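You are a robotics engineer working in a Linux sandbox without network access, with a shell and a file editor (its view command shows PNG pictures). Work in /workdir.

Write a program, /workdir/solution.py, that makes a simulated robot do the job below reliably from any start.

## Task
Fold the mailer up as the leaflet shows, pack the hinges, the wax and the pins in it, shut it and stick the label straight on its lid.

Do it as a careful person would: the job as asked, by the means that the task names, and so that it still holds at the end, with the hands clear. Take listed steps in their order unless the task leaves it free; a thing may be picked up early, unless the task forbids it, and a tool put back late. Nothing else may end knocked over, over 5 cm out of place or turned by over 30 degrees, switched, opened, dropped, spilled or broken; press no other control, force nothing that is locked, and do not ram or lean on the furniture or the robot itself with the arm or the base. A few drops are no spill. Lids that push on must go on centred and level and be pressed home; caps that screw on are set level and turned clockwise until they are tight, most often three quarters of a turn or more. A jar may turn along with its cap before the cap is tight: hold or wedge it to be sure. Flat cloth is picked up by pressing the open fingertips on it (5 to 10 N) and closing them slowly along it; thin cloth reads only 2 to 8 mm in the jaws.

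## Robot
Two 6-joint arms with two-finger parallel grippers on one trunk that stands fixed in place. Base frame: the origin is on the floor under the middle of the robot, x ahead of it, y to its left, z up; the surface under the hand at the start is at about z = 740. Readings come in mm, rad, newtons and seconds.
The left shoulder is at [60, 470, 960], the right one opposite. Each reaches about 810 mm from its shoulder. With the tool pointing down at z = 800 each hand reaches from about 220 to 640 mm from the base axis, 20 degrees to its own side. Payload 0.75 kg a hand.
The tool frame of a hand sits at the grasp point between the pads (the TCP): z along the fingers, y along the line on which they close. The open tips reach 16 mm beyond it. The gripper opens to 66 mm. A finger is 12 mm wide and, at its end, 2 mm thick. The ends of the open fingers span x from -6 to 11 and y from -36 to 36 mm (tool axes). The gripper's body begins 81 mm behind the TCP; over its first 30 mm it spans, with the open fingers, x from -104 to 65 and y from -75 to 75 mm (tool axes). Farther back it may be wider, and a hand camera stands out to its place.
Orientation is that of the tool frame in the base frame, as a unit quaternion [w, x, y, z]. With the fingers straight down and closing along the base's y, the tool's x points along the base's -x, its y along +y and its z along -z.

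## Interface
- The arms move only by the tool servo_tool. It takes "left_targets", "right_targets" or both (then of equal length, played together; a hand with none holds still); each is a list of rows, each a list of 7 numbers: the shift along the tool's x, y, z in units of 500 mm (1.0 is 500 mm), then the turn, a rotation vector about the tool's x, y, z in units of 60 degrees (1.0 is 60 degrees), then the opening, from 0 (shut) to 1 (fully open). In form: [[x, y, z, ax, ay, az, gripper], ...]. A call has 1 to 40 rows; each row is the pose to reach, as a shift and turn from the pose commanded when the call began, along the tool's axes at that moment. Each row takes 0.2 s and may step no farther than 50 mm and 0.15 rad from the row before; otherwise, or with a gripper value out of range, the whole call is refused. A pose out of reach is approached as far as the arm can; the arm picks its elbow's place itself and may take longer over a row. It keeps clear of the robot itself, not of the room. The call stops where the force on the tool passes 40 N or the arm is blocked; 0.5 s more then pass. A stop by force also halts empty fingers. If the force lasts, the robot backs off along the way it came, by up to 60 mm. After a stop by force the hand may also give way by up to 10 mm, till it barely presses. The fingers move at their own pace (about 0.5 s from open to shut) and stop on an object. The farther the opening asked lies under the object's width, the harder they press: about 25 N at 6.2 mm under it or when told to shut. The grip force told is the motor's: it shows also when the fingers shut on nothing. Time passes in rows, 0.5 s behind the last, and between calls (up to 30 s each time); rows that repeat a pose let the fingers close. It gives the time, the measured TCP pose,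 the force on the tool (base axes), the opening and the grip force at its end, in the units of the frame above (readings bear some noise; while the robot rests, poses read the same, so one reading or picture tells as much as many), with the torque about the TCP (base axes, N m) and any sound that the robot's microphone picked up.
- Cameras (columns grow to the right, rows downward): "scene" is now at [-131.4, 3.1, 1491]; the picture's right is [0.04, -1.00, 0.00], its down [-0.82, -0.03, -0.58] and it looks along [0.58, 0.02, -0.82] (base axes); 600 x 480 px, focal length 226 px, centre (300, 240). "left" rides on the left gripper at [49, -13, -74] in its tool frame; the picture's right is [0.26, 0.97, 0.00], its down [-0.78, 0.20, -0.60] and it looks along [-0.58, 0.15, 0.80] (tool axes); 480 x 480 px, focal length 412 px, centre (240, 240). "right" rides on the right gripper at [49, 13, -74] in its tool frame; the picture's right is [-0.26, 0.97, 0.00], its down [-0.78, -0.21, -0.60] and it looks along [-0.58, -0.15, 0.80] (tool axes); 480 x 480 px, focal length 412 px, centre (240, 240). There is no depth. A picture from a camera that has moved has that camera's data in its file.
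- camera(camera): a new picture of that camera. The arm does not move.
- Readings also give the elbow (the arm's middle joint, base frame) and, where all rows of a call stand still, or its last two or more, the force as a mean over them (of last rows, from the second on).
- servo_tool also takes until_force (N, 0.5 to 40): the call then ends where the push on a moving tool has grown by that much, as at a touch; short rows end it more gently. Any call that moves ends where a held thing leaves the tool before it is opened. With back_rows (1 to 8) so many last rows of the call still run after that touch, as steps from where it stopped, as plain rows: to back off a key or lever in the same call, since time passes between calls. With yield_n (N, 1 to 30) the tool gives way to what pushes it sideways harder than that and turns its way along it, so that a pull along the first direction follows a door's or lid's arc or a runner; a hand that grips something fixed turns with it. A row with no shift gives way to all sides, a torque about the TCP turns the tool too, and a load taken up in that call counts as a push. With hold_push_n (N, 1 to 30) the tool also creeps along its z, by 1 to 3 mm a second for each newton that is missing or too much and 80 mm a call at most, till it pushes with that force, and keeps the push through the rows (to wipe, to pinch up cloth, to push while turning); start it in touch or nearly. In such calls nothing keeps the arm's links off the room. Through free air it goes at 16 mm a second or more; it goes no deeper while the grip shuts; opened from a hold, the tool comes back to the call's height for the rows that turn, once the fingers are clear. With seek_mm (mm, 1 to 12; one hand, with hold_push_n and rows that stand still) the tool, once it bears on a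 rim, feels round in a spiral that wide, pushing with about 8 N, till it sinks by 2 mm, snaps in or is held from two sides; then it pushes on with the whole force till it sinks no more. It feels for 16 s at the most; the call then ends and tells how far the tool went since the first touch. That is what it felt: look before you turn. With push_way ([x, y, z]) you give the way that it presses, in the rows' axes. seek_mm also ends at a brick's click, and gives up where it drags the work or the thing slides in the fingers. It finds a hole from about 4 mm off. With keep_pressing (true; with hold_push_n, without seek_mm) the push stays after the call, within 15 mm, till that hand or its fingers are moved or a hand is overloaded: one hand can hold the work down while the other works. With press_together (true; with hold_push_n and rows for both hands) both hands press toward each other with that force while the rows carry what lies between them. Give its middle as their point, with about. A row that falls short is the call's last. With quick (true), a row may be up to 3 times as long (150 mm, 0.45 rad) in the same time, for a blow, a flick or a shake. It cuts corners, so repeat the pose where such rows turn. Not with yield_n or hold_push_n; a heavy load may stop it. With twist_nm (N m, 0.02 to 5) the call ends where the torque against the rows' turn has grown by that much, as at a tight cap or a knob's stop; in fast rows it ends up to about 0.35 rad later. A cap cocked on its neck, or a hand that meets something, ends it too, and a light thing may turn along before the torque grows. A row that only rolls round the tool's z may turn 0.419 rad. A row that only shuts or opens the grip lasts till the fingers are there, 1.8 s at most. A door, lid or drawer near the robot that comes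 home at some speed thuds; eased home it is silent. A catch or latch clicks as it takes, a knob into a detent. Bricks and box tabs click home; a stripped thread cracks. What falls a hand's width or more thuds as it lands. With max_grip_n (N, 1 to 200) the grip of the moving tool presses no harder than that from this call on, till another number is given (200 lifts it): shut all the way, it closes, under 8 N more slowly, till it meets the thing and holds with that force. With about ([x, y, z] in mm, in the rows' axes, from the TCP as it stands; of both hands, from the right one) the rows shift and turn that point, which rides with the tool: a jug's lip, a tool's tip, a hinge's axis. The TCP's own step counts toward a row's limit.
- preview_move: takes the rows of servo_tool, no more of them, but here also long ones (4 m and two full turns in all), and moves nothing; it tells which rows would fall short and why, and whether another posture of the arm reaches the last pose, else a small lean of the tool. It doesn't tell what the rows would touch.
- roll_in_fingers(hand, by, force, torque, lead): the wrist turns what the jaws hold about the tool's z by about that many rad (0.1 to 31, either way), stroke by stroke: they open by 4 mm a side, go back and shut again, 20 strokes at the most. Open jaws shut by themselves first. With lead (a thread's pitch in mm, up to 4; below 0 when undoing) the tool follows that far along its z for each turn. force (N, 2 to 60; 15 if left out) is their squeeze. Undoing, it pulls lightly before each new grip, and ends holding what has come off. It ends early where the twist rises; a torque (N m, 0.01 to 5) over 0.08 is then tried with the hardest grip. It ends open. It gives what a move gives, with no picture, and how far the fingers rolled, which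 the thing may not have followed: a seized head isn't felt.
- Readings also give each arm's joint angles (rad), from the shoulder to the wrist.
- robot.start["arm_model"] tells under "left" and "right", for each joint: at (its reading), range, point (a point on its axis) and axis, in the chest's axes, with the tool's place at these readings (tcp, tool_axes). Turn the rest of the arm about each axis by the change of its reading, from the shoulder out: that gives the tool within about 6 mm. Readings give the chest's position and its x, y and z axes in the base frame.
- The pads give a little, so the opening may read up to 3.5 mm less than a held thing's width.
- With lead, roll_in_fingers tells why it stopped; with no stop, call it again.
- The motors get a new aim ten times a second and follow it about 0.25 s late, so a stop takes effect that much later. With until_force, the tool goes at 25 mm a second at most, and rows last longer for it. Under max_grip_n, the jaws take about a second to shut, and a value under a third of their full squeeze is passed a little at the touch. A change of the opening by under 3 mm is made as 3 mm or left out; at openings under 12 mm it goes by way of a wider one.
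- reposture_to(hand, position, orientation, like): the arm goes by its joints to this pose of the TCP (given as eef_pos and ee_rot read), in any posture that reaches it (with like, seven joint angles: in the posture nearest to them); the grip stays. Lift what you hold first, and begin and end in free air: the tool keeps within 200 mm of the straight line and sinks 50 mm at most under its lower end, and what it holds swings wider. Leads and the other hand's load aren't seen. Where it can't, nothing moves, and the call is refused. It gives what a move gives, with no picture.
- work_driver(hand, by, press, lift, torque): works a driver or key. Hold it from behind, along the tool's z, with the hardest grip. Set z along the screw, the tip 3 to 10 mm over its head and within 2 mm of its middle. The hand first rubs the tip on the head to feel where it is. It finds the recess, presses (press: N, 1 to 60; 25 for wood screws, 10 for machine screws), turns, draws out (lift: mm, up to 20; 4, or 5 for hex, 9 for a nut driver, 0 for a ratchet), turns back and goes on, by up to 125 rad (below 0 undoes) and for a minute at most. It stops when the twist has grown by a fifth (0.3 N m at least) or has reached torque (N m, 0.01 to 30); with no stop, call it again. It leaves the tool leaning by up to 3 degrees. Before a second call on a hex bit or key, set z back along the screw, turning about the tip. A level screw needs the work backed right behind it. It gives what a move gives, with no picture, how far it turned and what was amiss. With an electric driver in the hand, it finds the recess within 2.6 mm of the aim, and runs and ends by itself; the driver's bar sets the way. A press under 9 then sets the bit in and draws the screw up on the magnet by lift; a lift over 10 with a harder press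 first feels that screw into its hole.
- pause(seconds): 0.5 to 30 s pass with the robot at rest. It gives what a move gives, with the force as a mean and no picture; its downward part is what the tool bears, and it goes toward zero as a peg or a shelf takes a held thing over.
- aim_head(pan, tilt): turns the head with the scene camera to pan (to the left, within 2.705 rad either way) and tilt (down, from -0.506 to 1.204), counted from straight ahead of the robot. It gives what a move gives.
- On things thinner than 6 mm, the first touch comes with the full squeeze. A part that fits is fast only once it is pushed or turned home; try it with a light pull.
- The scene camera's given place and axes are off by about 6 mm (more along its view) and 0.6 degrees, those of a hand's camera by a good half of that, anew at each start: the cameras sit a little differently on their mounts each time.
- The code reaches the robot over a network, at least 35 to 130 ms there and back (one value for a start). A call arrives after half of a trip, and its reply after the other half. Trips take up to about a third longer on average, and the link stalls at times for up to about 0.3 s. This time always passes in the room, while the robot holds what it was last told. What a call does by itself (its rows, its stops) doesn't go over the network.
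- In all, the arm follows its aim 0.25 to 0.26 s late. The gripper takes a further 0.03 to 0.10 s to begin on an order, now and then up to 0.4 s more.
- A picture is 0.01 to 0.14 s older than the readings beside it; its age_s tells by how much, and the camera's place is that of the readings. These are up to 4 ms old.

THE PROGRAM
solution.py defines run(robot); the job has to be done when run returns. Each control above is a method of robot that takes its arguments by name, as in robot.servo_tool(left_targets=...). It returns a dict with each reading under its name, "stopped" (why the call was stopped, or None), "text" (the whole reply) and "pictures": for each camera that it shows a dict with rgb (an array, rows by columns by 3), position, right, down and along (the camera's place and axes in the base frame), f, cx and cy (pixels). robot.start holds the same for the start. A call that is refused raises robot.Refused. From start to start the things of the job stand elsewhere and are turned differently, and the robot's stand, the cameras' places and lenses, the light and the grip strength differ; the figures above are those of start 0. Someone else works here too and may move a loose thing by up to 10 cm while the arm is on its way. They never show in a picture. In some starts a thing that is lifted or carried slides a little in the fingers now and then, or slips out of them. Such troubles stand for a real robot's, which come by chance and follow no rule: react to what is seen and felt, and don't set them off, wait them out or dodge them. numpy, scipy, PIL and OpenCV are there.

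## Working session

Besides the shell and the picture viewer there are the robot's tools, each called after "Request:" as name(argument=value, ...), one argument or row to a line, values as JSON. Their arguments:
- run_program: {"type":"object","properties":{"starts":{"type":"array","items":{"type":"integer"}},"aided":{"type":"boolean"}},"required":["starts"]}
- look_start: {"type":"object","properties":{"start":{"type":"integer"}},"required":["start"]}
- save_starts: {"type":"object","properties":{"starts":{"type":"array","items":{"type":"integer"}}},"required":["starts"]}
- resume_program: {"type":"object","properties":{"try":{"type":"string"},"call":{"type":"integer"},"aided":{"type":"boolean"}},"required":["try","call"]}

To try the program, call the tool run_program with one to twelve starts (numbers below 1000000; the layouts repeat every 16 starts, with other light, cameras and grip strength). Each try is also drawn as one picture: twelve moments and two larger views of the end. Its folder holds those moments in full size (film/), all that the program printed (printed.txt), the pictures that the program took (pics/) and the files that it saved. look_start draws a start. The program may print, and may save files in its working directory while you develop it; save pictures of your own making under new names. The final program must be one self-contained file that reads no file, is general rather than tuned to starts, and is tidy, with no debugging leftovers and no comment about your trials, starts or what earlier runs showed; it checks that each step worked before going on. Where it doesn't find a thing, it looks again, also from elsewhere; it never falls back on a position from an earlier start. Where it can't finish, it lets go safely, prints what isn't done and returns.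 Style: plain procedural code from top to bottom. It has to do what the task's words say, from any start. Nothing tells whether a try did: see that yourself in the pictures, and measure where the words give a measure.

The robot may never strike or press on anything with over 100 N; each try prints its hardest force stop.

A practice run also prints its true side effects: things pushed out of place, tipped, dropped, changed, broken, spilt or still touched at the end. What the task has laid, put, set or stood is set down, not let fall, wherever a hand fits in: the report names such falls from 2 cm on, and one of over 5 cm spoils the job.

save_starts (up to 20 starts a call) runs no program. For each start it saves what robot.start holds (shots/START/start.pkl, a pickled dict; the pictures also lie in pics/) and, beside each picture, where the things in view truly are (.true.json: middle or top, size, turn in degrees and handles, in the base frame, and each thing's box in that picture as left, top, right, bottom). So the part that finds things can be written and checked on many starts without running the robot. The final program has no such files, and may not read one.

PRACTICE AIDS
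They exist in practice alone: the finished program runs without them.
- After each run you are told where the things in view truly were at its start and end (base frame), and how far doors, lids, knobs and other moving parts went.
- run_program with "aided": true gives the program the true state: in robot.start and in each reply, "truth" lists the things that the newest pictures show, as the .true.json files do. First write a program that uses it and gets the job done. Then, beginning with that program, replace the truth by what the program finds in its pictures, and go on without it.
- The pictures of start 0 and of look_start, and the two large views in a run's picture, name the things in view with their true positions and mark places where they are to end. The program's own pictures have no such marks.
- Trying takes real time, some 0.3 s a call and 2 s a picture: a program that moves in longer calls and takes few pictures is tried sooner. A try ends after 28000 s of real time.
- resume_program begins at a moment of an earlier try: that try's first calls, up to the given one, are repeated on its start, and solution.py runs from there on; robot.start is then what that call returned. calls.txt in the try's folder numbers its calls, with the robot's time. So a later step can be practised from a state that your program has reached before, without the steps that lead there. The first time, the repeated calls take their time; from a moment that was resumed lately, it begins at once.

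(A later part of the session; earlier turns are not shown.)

```bash
cd /workdir; cat dev/p5_plan.py dev/p6_jobs.py
```

```text
def lean(azimuth, elevation, roll, tilt=0.0):
    """The tool with its body toward an azimuth, at an elevation; roll 0 has the camera on top; tilt tips it toward the mailer's front."""
    back, e = rot_z(np.radians(azimuth))[:, 0], np.radians(elevation)
    return turn([1, 0, 0], tilt) @ frame(-np.cos(e) * back - np.sin(e) * UP, np.cos(e) * UP - np.sin(e) * back) @ rot_z(np.radians(roll))


def room(points, box=None):
    """Way points given in the mailer's frame (from the middle of its floor's card), as way points of the room."""
    M, origin = placed('floor', box)
    return [(origin + M @ p, M @ R, grip, M @ push, tool_point) for p, R, grip, push, tool_point in points]


def height_at(points, heights):
    column, row = np.moveaxis(np.round(cells(points)).astype(int), -1, 0)
    return heights[np.clip(row, 0, heights.shape[0] - 1), np.clip(column, 0, heights.shape[1] - 1)]


def strain(h, p, R, load=0.0, heights=True):
    """For runs of poses (along the last axis): how near they come to the arm's limits. Under 1 they are in easy reach and clear of things."""
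    q = ik(h, p, R) - S['cal'][h][:6]
    wrist = p - 200 * R[..., 2] - shoulder(h)
    over = [(np.hypot(wrist[..., 0], wrist[..., 1]) - 500) / (80 + 0.25 * np.minimum(wrist[..., 2] + 15, 0)), (np.linalg.norm(wrist, axis=-1) - 530) / 60,
            (q[..., 2] - 2.3) / 0.5, (np.abs(q[..., 3]) - 1.5) / 1.2, (q[..., 4] - 1.6) / 0.45, (0.8 - q[..., 4]) / 0.55, (np.abs(q[..., 5]) - 2.2) / 0.65]
    over.append(load * np.abs(np.cross(wrist, R[..., 2])[..., 2]) / np.hypot(wrist[..., 0], wrist[..., 1]) / 8)
    body = p[..., None, :] + np.vstack([BODY, TIP]) @ R.swapaxes(-1, -2)
    things = height_at(body, S['bulk'])
    things = things * (heights | (things > 40))
    hits = ((things > 0) & (body[..., 2] < TABLE + 1.1 * things + 6)) | ((body[..., 0] < 200) & (body[..., 2] < 858))
    tips = [body[..., -1, :] + side * (np.asarray(load) > 0)[..., None] * R[..., 1] for side in (-42, 42)]
    off_table = (body[..., -1, 2] < TABLE + 6) & (height_at(np.array(tips), S['table']) == 0).any(0)
    worst = np.maximum(np.max(over, 0), 9 * (hits.any(-1) | off_table)).max(-1)
    return np.maximum(worst, 9 * (np.abs(np.diff(q, axis=-2)) > 2.5).any((-1, -2)))


def strain_at(h, points, places):
    """The strain of way points in the mailer's frame, with the mailer at each of the places (x, y, yaw)."""
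    M, origin = rot_z(places[:, 2])[:, None], np.c_[places[:, :2], np.full(len(places), TABLE + 1.5)][:, None]
    p, R = np.array([point[0] for point in points]), np.array([point[1] for point in points])
    return strain(h, origin + (M @ p[..., None])[..., 0], M @ R, np.array([20.0 * (point[3][2] < -15) for point in points]))


def here():
    return np.array([[S['box'][k] for k in ('x', 'y', 'yaw')]])


def other(h):
    return HANDS[h == 'left']


def best_ways(job, places):
    """A job lists, for the working hand and then for the helping one, the ways it could go. Gives, for each working hand, the strains of all ways."""
    barred, job = (other(job[-1]), job[:-1]) if job[-1] in HANDS else (None, job)
    wrists = [np.mean([p - 200 * R[:, 2] for way in ways for p, R, *_ in way], 0) for ways in job]
    apart = (rot_z(places[:, 2]) @ (wrists[0] - wrists[-1]))[:, 1]
    return {h: [np.array([strain_at(hand, way, places) for way in ways]) + 9 * ((apart * SIDE[h] < -90) | (h == barred)) for hand, ways in zip((h, other(h)), job)] for h in HANDS}


def job_strain(job, places):
    """A tuple lists jobs of which any one will do."""
    if len(places) > 2000:
        return np.concatenate([job_strain(job, part) for part in np.array_split(places, 2)])
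    if isinstance(job, tuple):
        return np.min([job_strain(variant, places) for variant in job], 0)
    return np.min([np.max([part.min(0) for part in parts], 0) for parts in best_ways(job, places).values()], 0)


def choose(job):
    """The working hand and the easiest way for each hand, with the mailer where it is."""
    job = min(job, key=lambda variant: job_strain(variant, here())[0]) if isinstance(job, tuple) else job
    table = best_ways(job, here())
    h = min(HANDS, key=lambda hand: max(part.min() for part in table[hand]))
    return [h] + [ways[part.argmin()] for ways, part in zip(job, table[h])]


GRID = np.stack(np.meshgrid(np.arange(245, 530, 15.0), np.arange(-105, 316, 15.0), np.radians(np.arange(-180, 180, 7.5)), indexing='ij'), -1)


def gap(a, b):
    """How far two places of the mailer are apart, in steps of the grid."""
    return np.hypot(np.linalg.norm((a - b)[..., :2], axis=-1) / 15, wrap((a - b)[..., 2]) / np.radians(7.5))


def crowding(places):
    """For the mailer at each place: 0 where it is free, 1 where it would nudge a small box, more where it may not go."""
    points = np.vstack([rims(at_origin(S['box']))[0][::5], [(u, v, TABLE) for u in (-104, 104) for v in (-60, 60)]])
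    points = points @ rot_z(places[:, 2]).swapaxes(1, 2) + np.c_[places[:, :2], np.zeros(len(places))][:, None]
    things = height_at(points, S['heights'])
    things = np.where(points[..., 2] < TABLE + things + 8, things, 0).max(1)
    on_table = height_at(points[:, -4:], S['table']).all(1)
    return np.where((things > 40) | (points[..., 0] < np.where(points[..., 2] > TABLE + 60, 210, 140)).any(1) | ~on_table, 100, things > 0)


def route(jobs, later, also):
    """A way over the table to a place where one of the jobs and all in also can be done with ease; more jobs and the later ones are a gain."""
    places, shape = GRID.reshape(-1, 3), GRID.shape[:3]
    toll = 1 + 12 * np.array([crowding(row.reshape(-1, 3)) for row in GRID]).reshape(shape)
    steps = [step for step in np.ndindex(3, 3, 3) if step != (1, 1, 1)]

    def neighbours(values, outside):
        padded = np.pad(np.pad(values, ((1, 1), (1, 1), (0, 0)), constant_values=outside), ((0, 0), (0, 0), (1, 1)), 'wrap')
        return np.array([padded[i:, j:, k:][:shape[0], :shape[1], :shape[2]] for i, j, k in steps])

    grips, turning = 0, np.array([k != 1 for _, _, k in steps])[:, None, None, None]
    for kind, _, strains in slide_holds(GRID[toll < 100]):
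        grip = np.zeros(shape, np.float32)
        grip[toll < 100] = np.clip((0.95 - strains) / 0.3, 0, 1)
        grips = grips + np.minimum(grip, neighbours(grip, 0)) * ((kind != 'fingers') | ~turning)
    prices = (toll + 0.6 / (grips + 0.002)) * np.linalg.norm(np.array(steps) - 1, axis=1)[:, None, None, None]
    cost = np.where(gap(GRID, here()[0]) < 1.1, 0, np.inf)
    for _ in range(70):
        options = neighbours(cost, np.inf) + prices
        cost = np.minimum(cost, options.min(0))
    came = np.argmin(options, 0)
    open_places = np.flatnonzero((toll.ravel() < 100) & (cost.ravel() < 2500))
    strains = np.array([job_strain(job, places[open_places]) for job in jobs])
    open_places, strains = open_places[strains.min(0) < 0.93], strains[:, strains.min(0) < 0.93]
    if not len(open_places):
        raise Failed('there is no free place on the table for the next step')
    worst = np.max([strains.min(0)] + [np.minimum(job_strain(job, places[open_places]), 2) for job in also], 0)
    score, going = cost.ravel()[open_places] * 0.5 + 10 * (toll.ravel()[open_places] > 1) + 40 * worst ** 2 + 100 * (worst > 0.93) - 14 * (strains < 0.75).sum(0), 1
    for job in later:
        going = np.minimum(going, np.clip((0.95 - job_strain(job, places[open_places])) / 0.25, 0, 1))
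        score -= 12 * going
    node, path = np.array(np.unravel_index(open_places[score.argmin()], cost.shape)), []
    while not path or cost[last] > 0:
        last = tuple(node)
        path.insert(0, GRID[last])
        node = (node + steps[came[last]] - 1) % cost.shape


AZIMUTH = {'front': -90, 'tuck': 90, '-': 180, '+': 0}
ROLLS = (90, -90)


def pad(R, toward, width=66.0):
    """The tip of the finger that lies toward a direction."""
    return np.array([2.0, np.sign(R[:, 1] @ toward) * width / 2, 16.0])


def polar(radius, degrees, across=0.0):
    z = (radius + 1j * across) * np.exp(1j * np.radians(degrees))
    return np.array([z.real, z.imag])


def by_crease(panel, along):
    """A function that gives the point so far out and up from a crease that lies flat, in the mailer's frame."""
    _, point, way, _ = PANELS[panel]
    start = np.array([point[0] + along * abs(way[1]), point[1] + along * abs(way[0]), 0.0])
    return lambda out, up: start + out * np.array([*way, 0.0]) + up * UP


def pinch_ways(panel):
    """One fingertip on the card inside the crease, the other beyond the flap's edge; then the hand tips over."""
    azimuth, ways = AZIMUTH.get(panel, AZIMUTH.get(panel[-1])), []
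    for along in {'front': (-70, -30, 30, 70), 'tuck': (-45, 0, 45)}.get(panel, (-5,)):
        foot = by_crease(panel, along)(PANELS[panel][3] - 61.5 - (panel == 'front'), 1.5)
        for roll in ROLLS:
            poses = [lean(azimuth, elevation, roll) for elevation in (87, 107, 125)]
            if poses[0][1, 0] > -0.5:
                ways.append([at(foot, R, pad(poses[0], -rot_z(np.radians(azimuth))[:, 0]), push=-20 * UP) for R in poses])
    return ways


def scoop(point, edge, depth):
    """The fingertip comes down beside a lifted edge and slips under it."""
    return [(point(out, up), point(-force, 0) - point(0, 0)) for out, up, force in ((edge + 14, 10, 0), (edge + 4, 3, 0), (edge - depth, 3, 0.7))]


def by_lower_finger(place, push, R, width):
    return at(place, R, pad(R, -UP, width), width / 66, push)


def behind(point, lengths, angles, force):
    """The place at the back of the last of a chain of panels, and a push square to that panel."""
    place = sum(polar(length, angle) for length, angle in zip(lengths, angles)) + polar(0, angles[-1], -3.5)
    return point(*place), point(*polar(0, angles[-1], force)) - point(0, 0)


def front_ways(s):
    """The push also goes sideways, toward the holding hand, so that the mailer does not turn about it."""
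    point, (edge, height) = by_crease('front', 32 * s), polar(55, S['box']['front'])
    path = scoop(point, edge, np.clip(0.8 * height - 2, 7, 14))
    for r, angle, force in ((43, 32, 2), (43, 50, 3), (43, 70, 4), (43, 95, 4), (43, 120, 5), (44, 135, 5), (45, 146, 6), (45, 153, 6)):
        place, push = behind(point, [r], [angle], force)
        path.append((place, push - [0.45 * s * push[1], 0, 0]))
    return [[by_lower_finger(place, push, lean(swing * s - 90, 47, -90 * s), 0) for place, push in path] for swing in (25, 40, 12)]


def back_ways():
    """One stroke raises wall and lid by the tuck flap; a second one goes in under the lid and folds the wall itself."""
    point, (edge, height) = by_crease('back', 0), sum(map(polar, (55, 104.5, 48.5), np.cumsum([S['box'][k] for k in ('back', 'lid', 'tuck')])))
    first = scoop(point, edge, np.clip(0.8 * height - 2, 7, 22))
    first += [behind(point, (55, 104.5, reach), angles, 1) for reach, *angles in ((35, 5, 9, 34), (32, 13, 22, 51), (29, 29, 43, 76), (28, 49, 65, 98), (28, 69, 88, 122), (28, 88, 108, 142))]
    off_flap, under_lid = ([(point(*place), np.zeros(3)) for place in places] for places in (((40, 188), (160, 175), (220, 110)), ((212, 50), (125, 26), (60, 26))))
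    second = under_lid + [behind(point, [r], [a], force) for r, a, force in ((40, 60, 2), (44, 90, 5), (46, 110, 5), (46, 128, 6), (47, 143, 8), (47, 153, 10))]
    return [[by_lower_finger(*stage, lean(azimuth, elevation, roll), width) for path, elevation, width in ((first + off_flap, 45, 44), (second, 38, 0)) for stage in path]
            for roll in ROLLS for azimuth in (90, 70, 110)]


def hold_ways(spots, width=0.0, height=1.5):
    """Fingertips on the card at (u, v), with the hand at an azimuth and elevation, in one of some rolls."""
    ways = []
    for u, v, azimuth, elevation, rolls in spots:
        for roll in rolls:
            R = lean(azimuth, elevation, roll)
            lowest = np.array([8.0 if R[2, 0] < -0.05 else -4.0 if R[2, 0] > 0.05 else 2.0, -2 * np.sign(np.round(R[2, 1], 1)), 16.0])
            ways.append([at([u, v, height], R, lowest, width / 66)])
    return ways


def middle_job():
    """The blank lies where the right hand gets well over it."""
    return [hold_ways([(0, 50, azimuth, 66, (0,)) for azimuth in range(0, 360, 30)], 0, 40), 'right']


def back_job():
    low, high = (hold_ways([(0, -38, azimuth, elevation, ROLLS) for azimuth in (-90, -75, -105)]) for elevation in (52, 72))
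    return [back_ways(), [a + b for a, b in zip(low, high)]]


def front_job():
    return tuple([front_ways(s), hold_ways([(-25 * s, 22, 90 + swing * s, elevation, [-90 * s]) for swing, elevation in ((90, 65), (90, 70), (82, 68))])] for s in (1, -1))


def ear_ways(ear):
    """The shut fingertips come in from the side behind an ear, and sweep it round over the floor."""
    sign, fore, now = 1 if ear[-1] == '+' else -1, 1 if ear.startswith('back') else -1, S['box'][ear]
    path = [(85, now - 12, 0), (39, now - 28, 0)] + [(37 - angle / 50, angle, 1.7) for angle in np.linspace(now + 5, 152, 7)]
    ways = []
    for roll in (90 * sign, 180, -90 * sign)[:3 if fore > 0 else 2]:
        ways.append([])
        for radius, angle, force in path:
            (out, inward), push = polar(radius, angle, -5), polar(0, angle, force)
            swing = np.interp(angle, (0, 152), (-10, 18))
            ways[-1].append(at([sign * (95 + out), fore * (54 - inward), 20], lean(90 - sign * (90 + fore * swing), 43, roll), grip=0, push=[sign * push[0], -fore * push[1], 0]))
    return ways


def side_holds(end):
    sign = 1 if end == '+' else -1
    return hold_ways([(-sign * 40, v, 90 + sign * (90 + swing), 77, (0, -90 * sign)) for v, swing in ((-10, 0), (-5, 25))])


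def ear_job(ear):
    return [ear_ways(ear), side_holds(ear[-1])]


def square_ways():
    """The open fingertips on the top edges of the two ears of one end."""
    return [[at([95 * sign, 0, 50], lean(azimuth, elevation, roll), grip=1)] for sign in (-1, 1) for azimuth, elevation in ((0, 90), (0, 76), (180, 76)) for roll in (0, 180)]


def roll_ways(end):
    """The shut fingertips nudge both ears in, then lift the side and roll it over them, till the finger's sloping face lies across its ridge."""
    point, (outer, top, inner) = by_crease('outer' + end, 24), (S['box'][panel + end] for panel in ('outer', 'top', 'inner'))
    # Angles of outer wall, top and inner wall; the fingertip's reach up the inner wall and its push; the hand's elevation.
    stages = [(5, top + 5, inner + 10, 42, 1, 48), (14, top + 12, inner + 19, 38, 1, 48), (32, top + 12, inner + 20, 31, 1, 46), (56, top + 8, inner + 14, 24, 1, 42),
              (75, 8, 28, 18, 1.5, 38), (88, 12, 34, 15, 2, 35), (90, 25, 45, 15, 4, 32), (90, 42, 52, 15, 6, 30)]
    ahead = [(point(out, 26) - [0, back, 0], point(-force, 0) - point(0, 0), 48, 0) for back in (44, 4) for out, force in ((26, 0), (-5, 0.7), (26, 0))]
    ahead += [(*place, 48, 0) for place in [(point(124, 60), np.zeros(3))] + scoop(point, 62 + polar(52, top + inner)[0], 8)]
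    ridge = (point(-20, 58), point(-4, -13) - point(0, 0), 30, 0)
    path = [(*behind(point, (55, 7, stage[3]), np.cumsum(stage[:3]), stage[4]), stage[5], 0) for stage in stages if stage[0] > min(outer - 10, 70)] + [ridge]
    if outer > 25 and top + inner > 60:
        # A side that has sprung back is set upright by the lower finger, till the upper one can take the ridge.
        path = [(*behind(point, [40], [angle], 3), 32, 42) for angle in np.linspace(min(outer, 80), 90, 5)]
        path += [(point(3, 26), point(-4, -1) - point(0, 0), 30, 42), (point(2, 15), ridge[1], 30, 42)]
    if outer > 15:
        ahead = [(path[0][0] + point(45, 0) - point(0, 0), np.zeros(3), *path[0][2:])] * 8
    return [[by_lower_finger(place, push, lean(AZIMUTH[end], elevation, roll), width) for place, push, elevation, width in ahead + path + [ridge]] for roll in ROLLS]


def squeeze_ways(end):
    """The helping hand first holds the floor. Then its lower finger pushes the inner wall down, and the upper one hooks over the ridge."""
    sign, point = 1 if end == '+' else -1, by_crease('outer' + end, -24)
    # The lower fingertip's place, the opening, the push outward and upward, and the hand's elevation.
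    stages = [((-75, 78), 0, (0, 0), 54), ((-85, 72), 66, (0, 0), 54), ((-48, 70), 66, (0, 0), 54), ((-46, 40), 66, (0, -0.5), 54), ((-37, 27), 66, (1.5, -1.5), 54),
              ((-28, 22), 42, (1, -3), 54), ((-26, 21), 37, (1, -3), 76), ((-8.5, 19), 18, (0, -5), 76), ((-8.5, 21), 24, (0, -4), 54)]
    path = [by_lower_finger(point(*place), point(*push) - point(0, 0), lean(90 + sign * 90, elevation, -90 * sign), width) for place, width, push, elevation in stages]
    return [hold_ways([(-sign * 32, -14, 90 + sign * 90, 74, [-90 * sign])])[0] + path]


def roll_job(end):
    return [roll_ways(end), squeeze_ways(end)]


def on_card(panel, u, v, w=0.0, **angles):
    """A point of a panel in the mailer's frame, and the panel's axes, with some panels at other angles than now."""
    M, p = placed(panel, dict(at_origin(S['box']), **angles))
    return p + M @ [u, v, w] - UP * (TABLE + 1.5), M


def wing_ways(end):
    """The jaws take a wing by its upper corner and turn it about its crease. Then they go round wing and lid and squeeze the fold shut."""
    sign, wing, box, ways = 1 if end == '+' else -1, 'wing' + end, S['box'], []
    # The front fingertip out from the crease, up the blank and off the lid; the opening.
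    squeeze = [(40, 234, 31, 50), (36, 178, 31, 50), (16, 178, 29, 42), (0, 178, 28, 32), (-11, 178, 26, 29), (-19, 178, 22, 24), (-24, 178, 16, 16)]
    for first_pitch in (0, 25):
        for finger in (1, -1):
            ways.append([])
            for t in np.linspace(0, 1, 7):
                p, M = on_card(wing, sign * 120, 178, lid=box['lid'] + t * (-38 - box['lid']), **{wing: box[wing] + t * (120 - box[wing])})
                pitch = np.radians(first_pitch + t * (24 - first_pitch))
                z = -M @ [sign * np.sin(pitch), np.cos(pitch), 0]
                ways[-1].append(at(p, frame(z, np.cross(finger * M[:, 2], z)), grip=0))
            for out, v, w, width in squeeze:
                p, M = on_card('lid', sign * (87 + out), v, w, lid=-38)
                R = frame(-M[:, 1], np.cross(finger * M[:, 2], -M[:, 1]))
                ways[-1].append(at(p, R, pad(R, M[:, 2], width), width / 66))
    return ways


def wing_job(end):
    return [wing_ways(end), hold_ways([(0, 10, -90, 60, [0]), (0, 8, -75, 64, [0]), (0, 8, -105, 64, [0])], 66)]


def tuck_job():
    """The jaws take the tuck flap by its edge and turn it about its crease; then they carry the lid forward."""
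    box, ways = S['box'], []
    stages = np.vstack([np.linspace((box['lid'], box['tuck']), (-38, 108), 7), np.linspace((-25, 95), (22, 52), 5)])
    for u, pitch in ((0, 0), (-25, -30), (25, 30)):
        for finger in (1, -1):
            ways.append([])
            for lid, tuck in stages:
                p, M = on_card('tuck', u, 242, lid=lid, tuck=tuck)
                z = -M @ [np.sin(np.radians(pitch)), np.cos(np.radians(pitch)), 0]
                ways[-1].append(at(p, frame(z, np.cross(finger * M[:, 2], z)), grip=0, push=-2 * UP))
    return [ways]


def cradle_ways():
    """One open finger stands behind the back wall; the hand rocks about it, so that the other finger brings the lid down."""
    heel, ways = np.array([0.0, 56.5, 43.0]), []
    for finger in (1, -1):
        for tilt in (0, -20, 20, -35, 35):
            ways.append([])
            for lid in (53, 60, 66, 72, 81, 90):
                line = on_card('lid', 0, 109, -2, lid=lid)[0] + np.arange(40, 70, 0.5)[:, None] * on_card('lid', 0, 0, lid=lid)[1][:, 1] - heel
                across = unit(line[np.abs(np.linalg.norm(line, axis=1) - 66).argmin()])
                z = turn(across, tilt) @ np.cross([1, 0, 0], across)
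                R = frame(z, np.cross(finger * across, z))
                ways[-1].append(at(heel, R, np.array([2 - 5 * np.sign(np.round(R[2, 0], 1)), -33.0 * finger, 16]), 1))
    return ways


def shut_job(lid=5, tuck=62):
    """The shut fingertips bear the lid down by its tuck flap. Once the other hand has the lid, they push the flap under it and behind the front wall."""
    lid = min(lid, 50)
    # Angles of lid and flap, the fingertips' place on the flap and off it, and the hand's elevation.
    stages = [(lid, tuck, 228, -24, 66 - lid / 3)] + [(a, tuck + (a - lid) / 8, 228, -3, 66 - a / 3) for a in np.linspace(lid, 50, 4)]
    stages += [(53, tuck, 244, -9, 44), (53, max(tuck, 85), 244, -2.5, 38)] + [(a, b, v, -2.5, 36) for a, b, v in ((53, 106, 244), (53, 128, 244), (60, 124, 243), (66, 118, 240), (70, 112, 238))]
    return [[[at(on_card('tuck', 0, v, w, lid=a, tuck=b)[0], lean(azimuth, elevation, roll), grip=0) for a, b, v, w, elevation in stages]
             for azimuth in (-90, -65, -115, -45, -135) for roll in (0, 90, -90, 180)], cradle_ways()]


def lid_press_ways():
    path = [(on_card('lid', 0, 198, w, lid=lid)[0], -force * UP) for lid, w, force in ((66, -25, 0), (70, -2, 1), (80, -2, 4), (90, -2, 8))]
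    return [[at(p, lean(azimuth, elevation, roll), grip=0, push=push) for p, push in path] for azimuth in (-90, -45, -135) for elevation in (75, 55) for roll in (0, 90, -90)]


def flap_grips(panel, u, v, pitches, **angles):
    """The jaws round the free edge of a standing panel."""
    grips = []
    for pitch in pitches:
        for finger in (1, -1):
            p, M = on_card(panel, u, v, **angles)
            z = -M @ [np.sin(np.radians(pitch)), np.sign(v) * np.cos(np.radians(pitch)), 0]
            grips.append(at(p, frame(z, np.cross(finger * M[:, 2], z)), grip=0))
    return grips


def pin_points(h, pin, places):
    """For the mailer at each place: the shut fingertips on a point of its card, with the hand leaning toward its shoulder."""
    tips = np.c_[places[:, :2], np.full(len(places), TABLE + 3)] + rot_z(places[:, 2]) @ [*pin, 0]
    x, y, _ = (tips - shoulder(h)).T
    R, tip = rot_z(np.arctan2(y, x)) @ rot_y(-np.interp(np.hypot(x, y), (450, 650), (0.1, 0.5))) @ DOWN, np.array([8.0, 0, 16])
    return tips - R @ tip, R, 0, np.zeros(3), tip


def slide_holds(places):
    """The holds by which the mailer can be moved as it now is: their kind, each hand's way points at the places, and the strain there."""
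    box, holds = S['box'], []
    if box['back'] < 20:
        pins = [(u * sign, v) for sign in (-1, 1) for u, v in [(122, -28), (118, 78), (108, 172)] + [(118, -78)] * (box['front'] < 6)]
        points = {(h, pin): pin_points(h, pin, places) for h in HANDS for pin in pins}
        strains = {key: strain(key[0], p[:, None], R[:, None]) for key, (p, R, *_) in points.items()}
        for a in [('left', pin) for pin in pins]:
            for b in [('right', pin) for pin in pins if np.hypot(*np.subtract(pin, a[1])) > 195]:
                crossed = (110 - (points[a][0] - points[b][0])[:, 1]) / 100 + 0.9
                holds.append(('pins', {'left': points[a], 'right': points[b]}, np.max([strains[a], strains[b], crossed], 0)))
    standing, empty = box['back'] >= 20 and box['lid'] <= 80, not any(map(in_mailer, S['items'].values()))
    presses = sum(hold_ways([(0, 0, -90, 85, [0] if standing else (0, 90, 180, -90))], 66, 55 if box['lid'] > 80 else 1.5), []) * (not standing or (empty and box['lid'] < -10))
    grips = [grip for u in (-32, 32) for grip in flap_grips('front', u, -90, (0, -25, 25), front=86)] * (box['front'] > 60 and box['lid'] < -10)
    grips += flap_grips('tuck', 0, 240, (0, -30, 30)) * (standing and empty and box['back'] + box['lid'] + box['tuck'] > 35)
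    for kind, (p, R, *rest) in [('fingers', press) for press in presses] + [('jaws', grip) for grip in grips]:
        M = rot_z(places[:, 2])
        points = (np.c_[places[:, :2], np.full(len(places), TABLE + 1.5)] + M @ p, M @ R, *rest)
        holds += [(kind, {h: points}, strain(h, points[0][:, None], points[1][:, None])) for h in S['trained']]
    return holds
```

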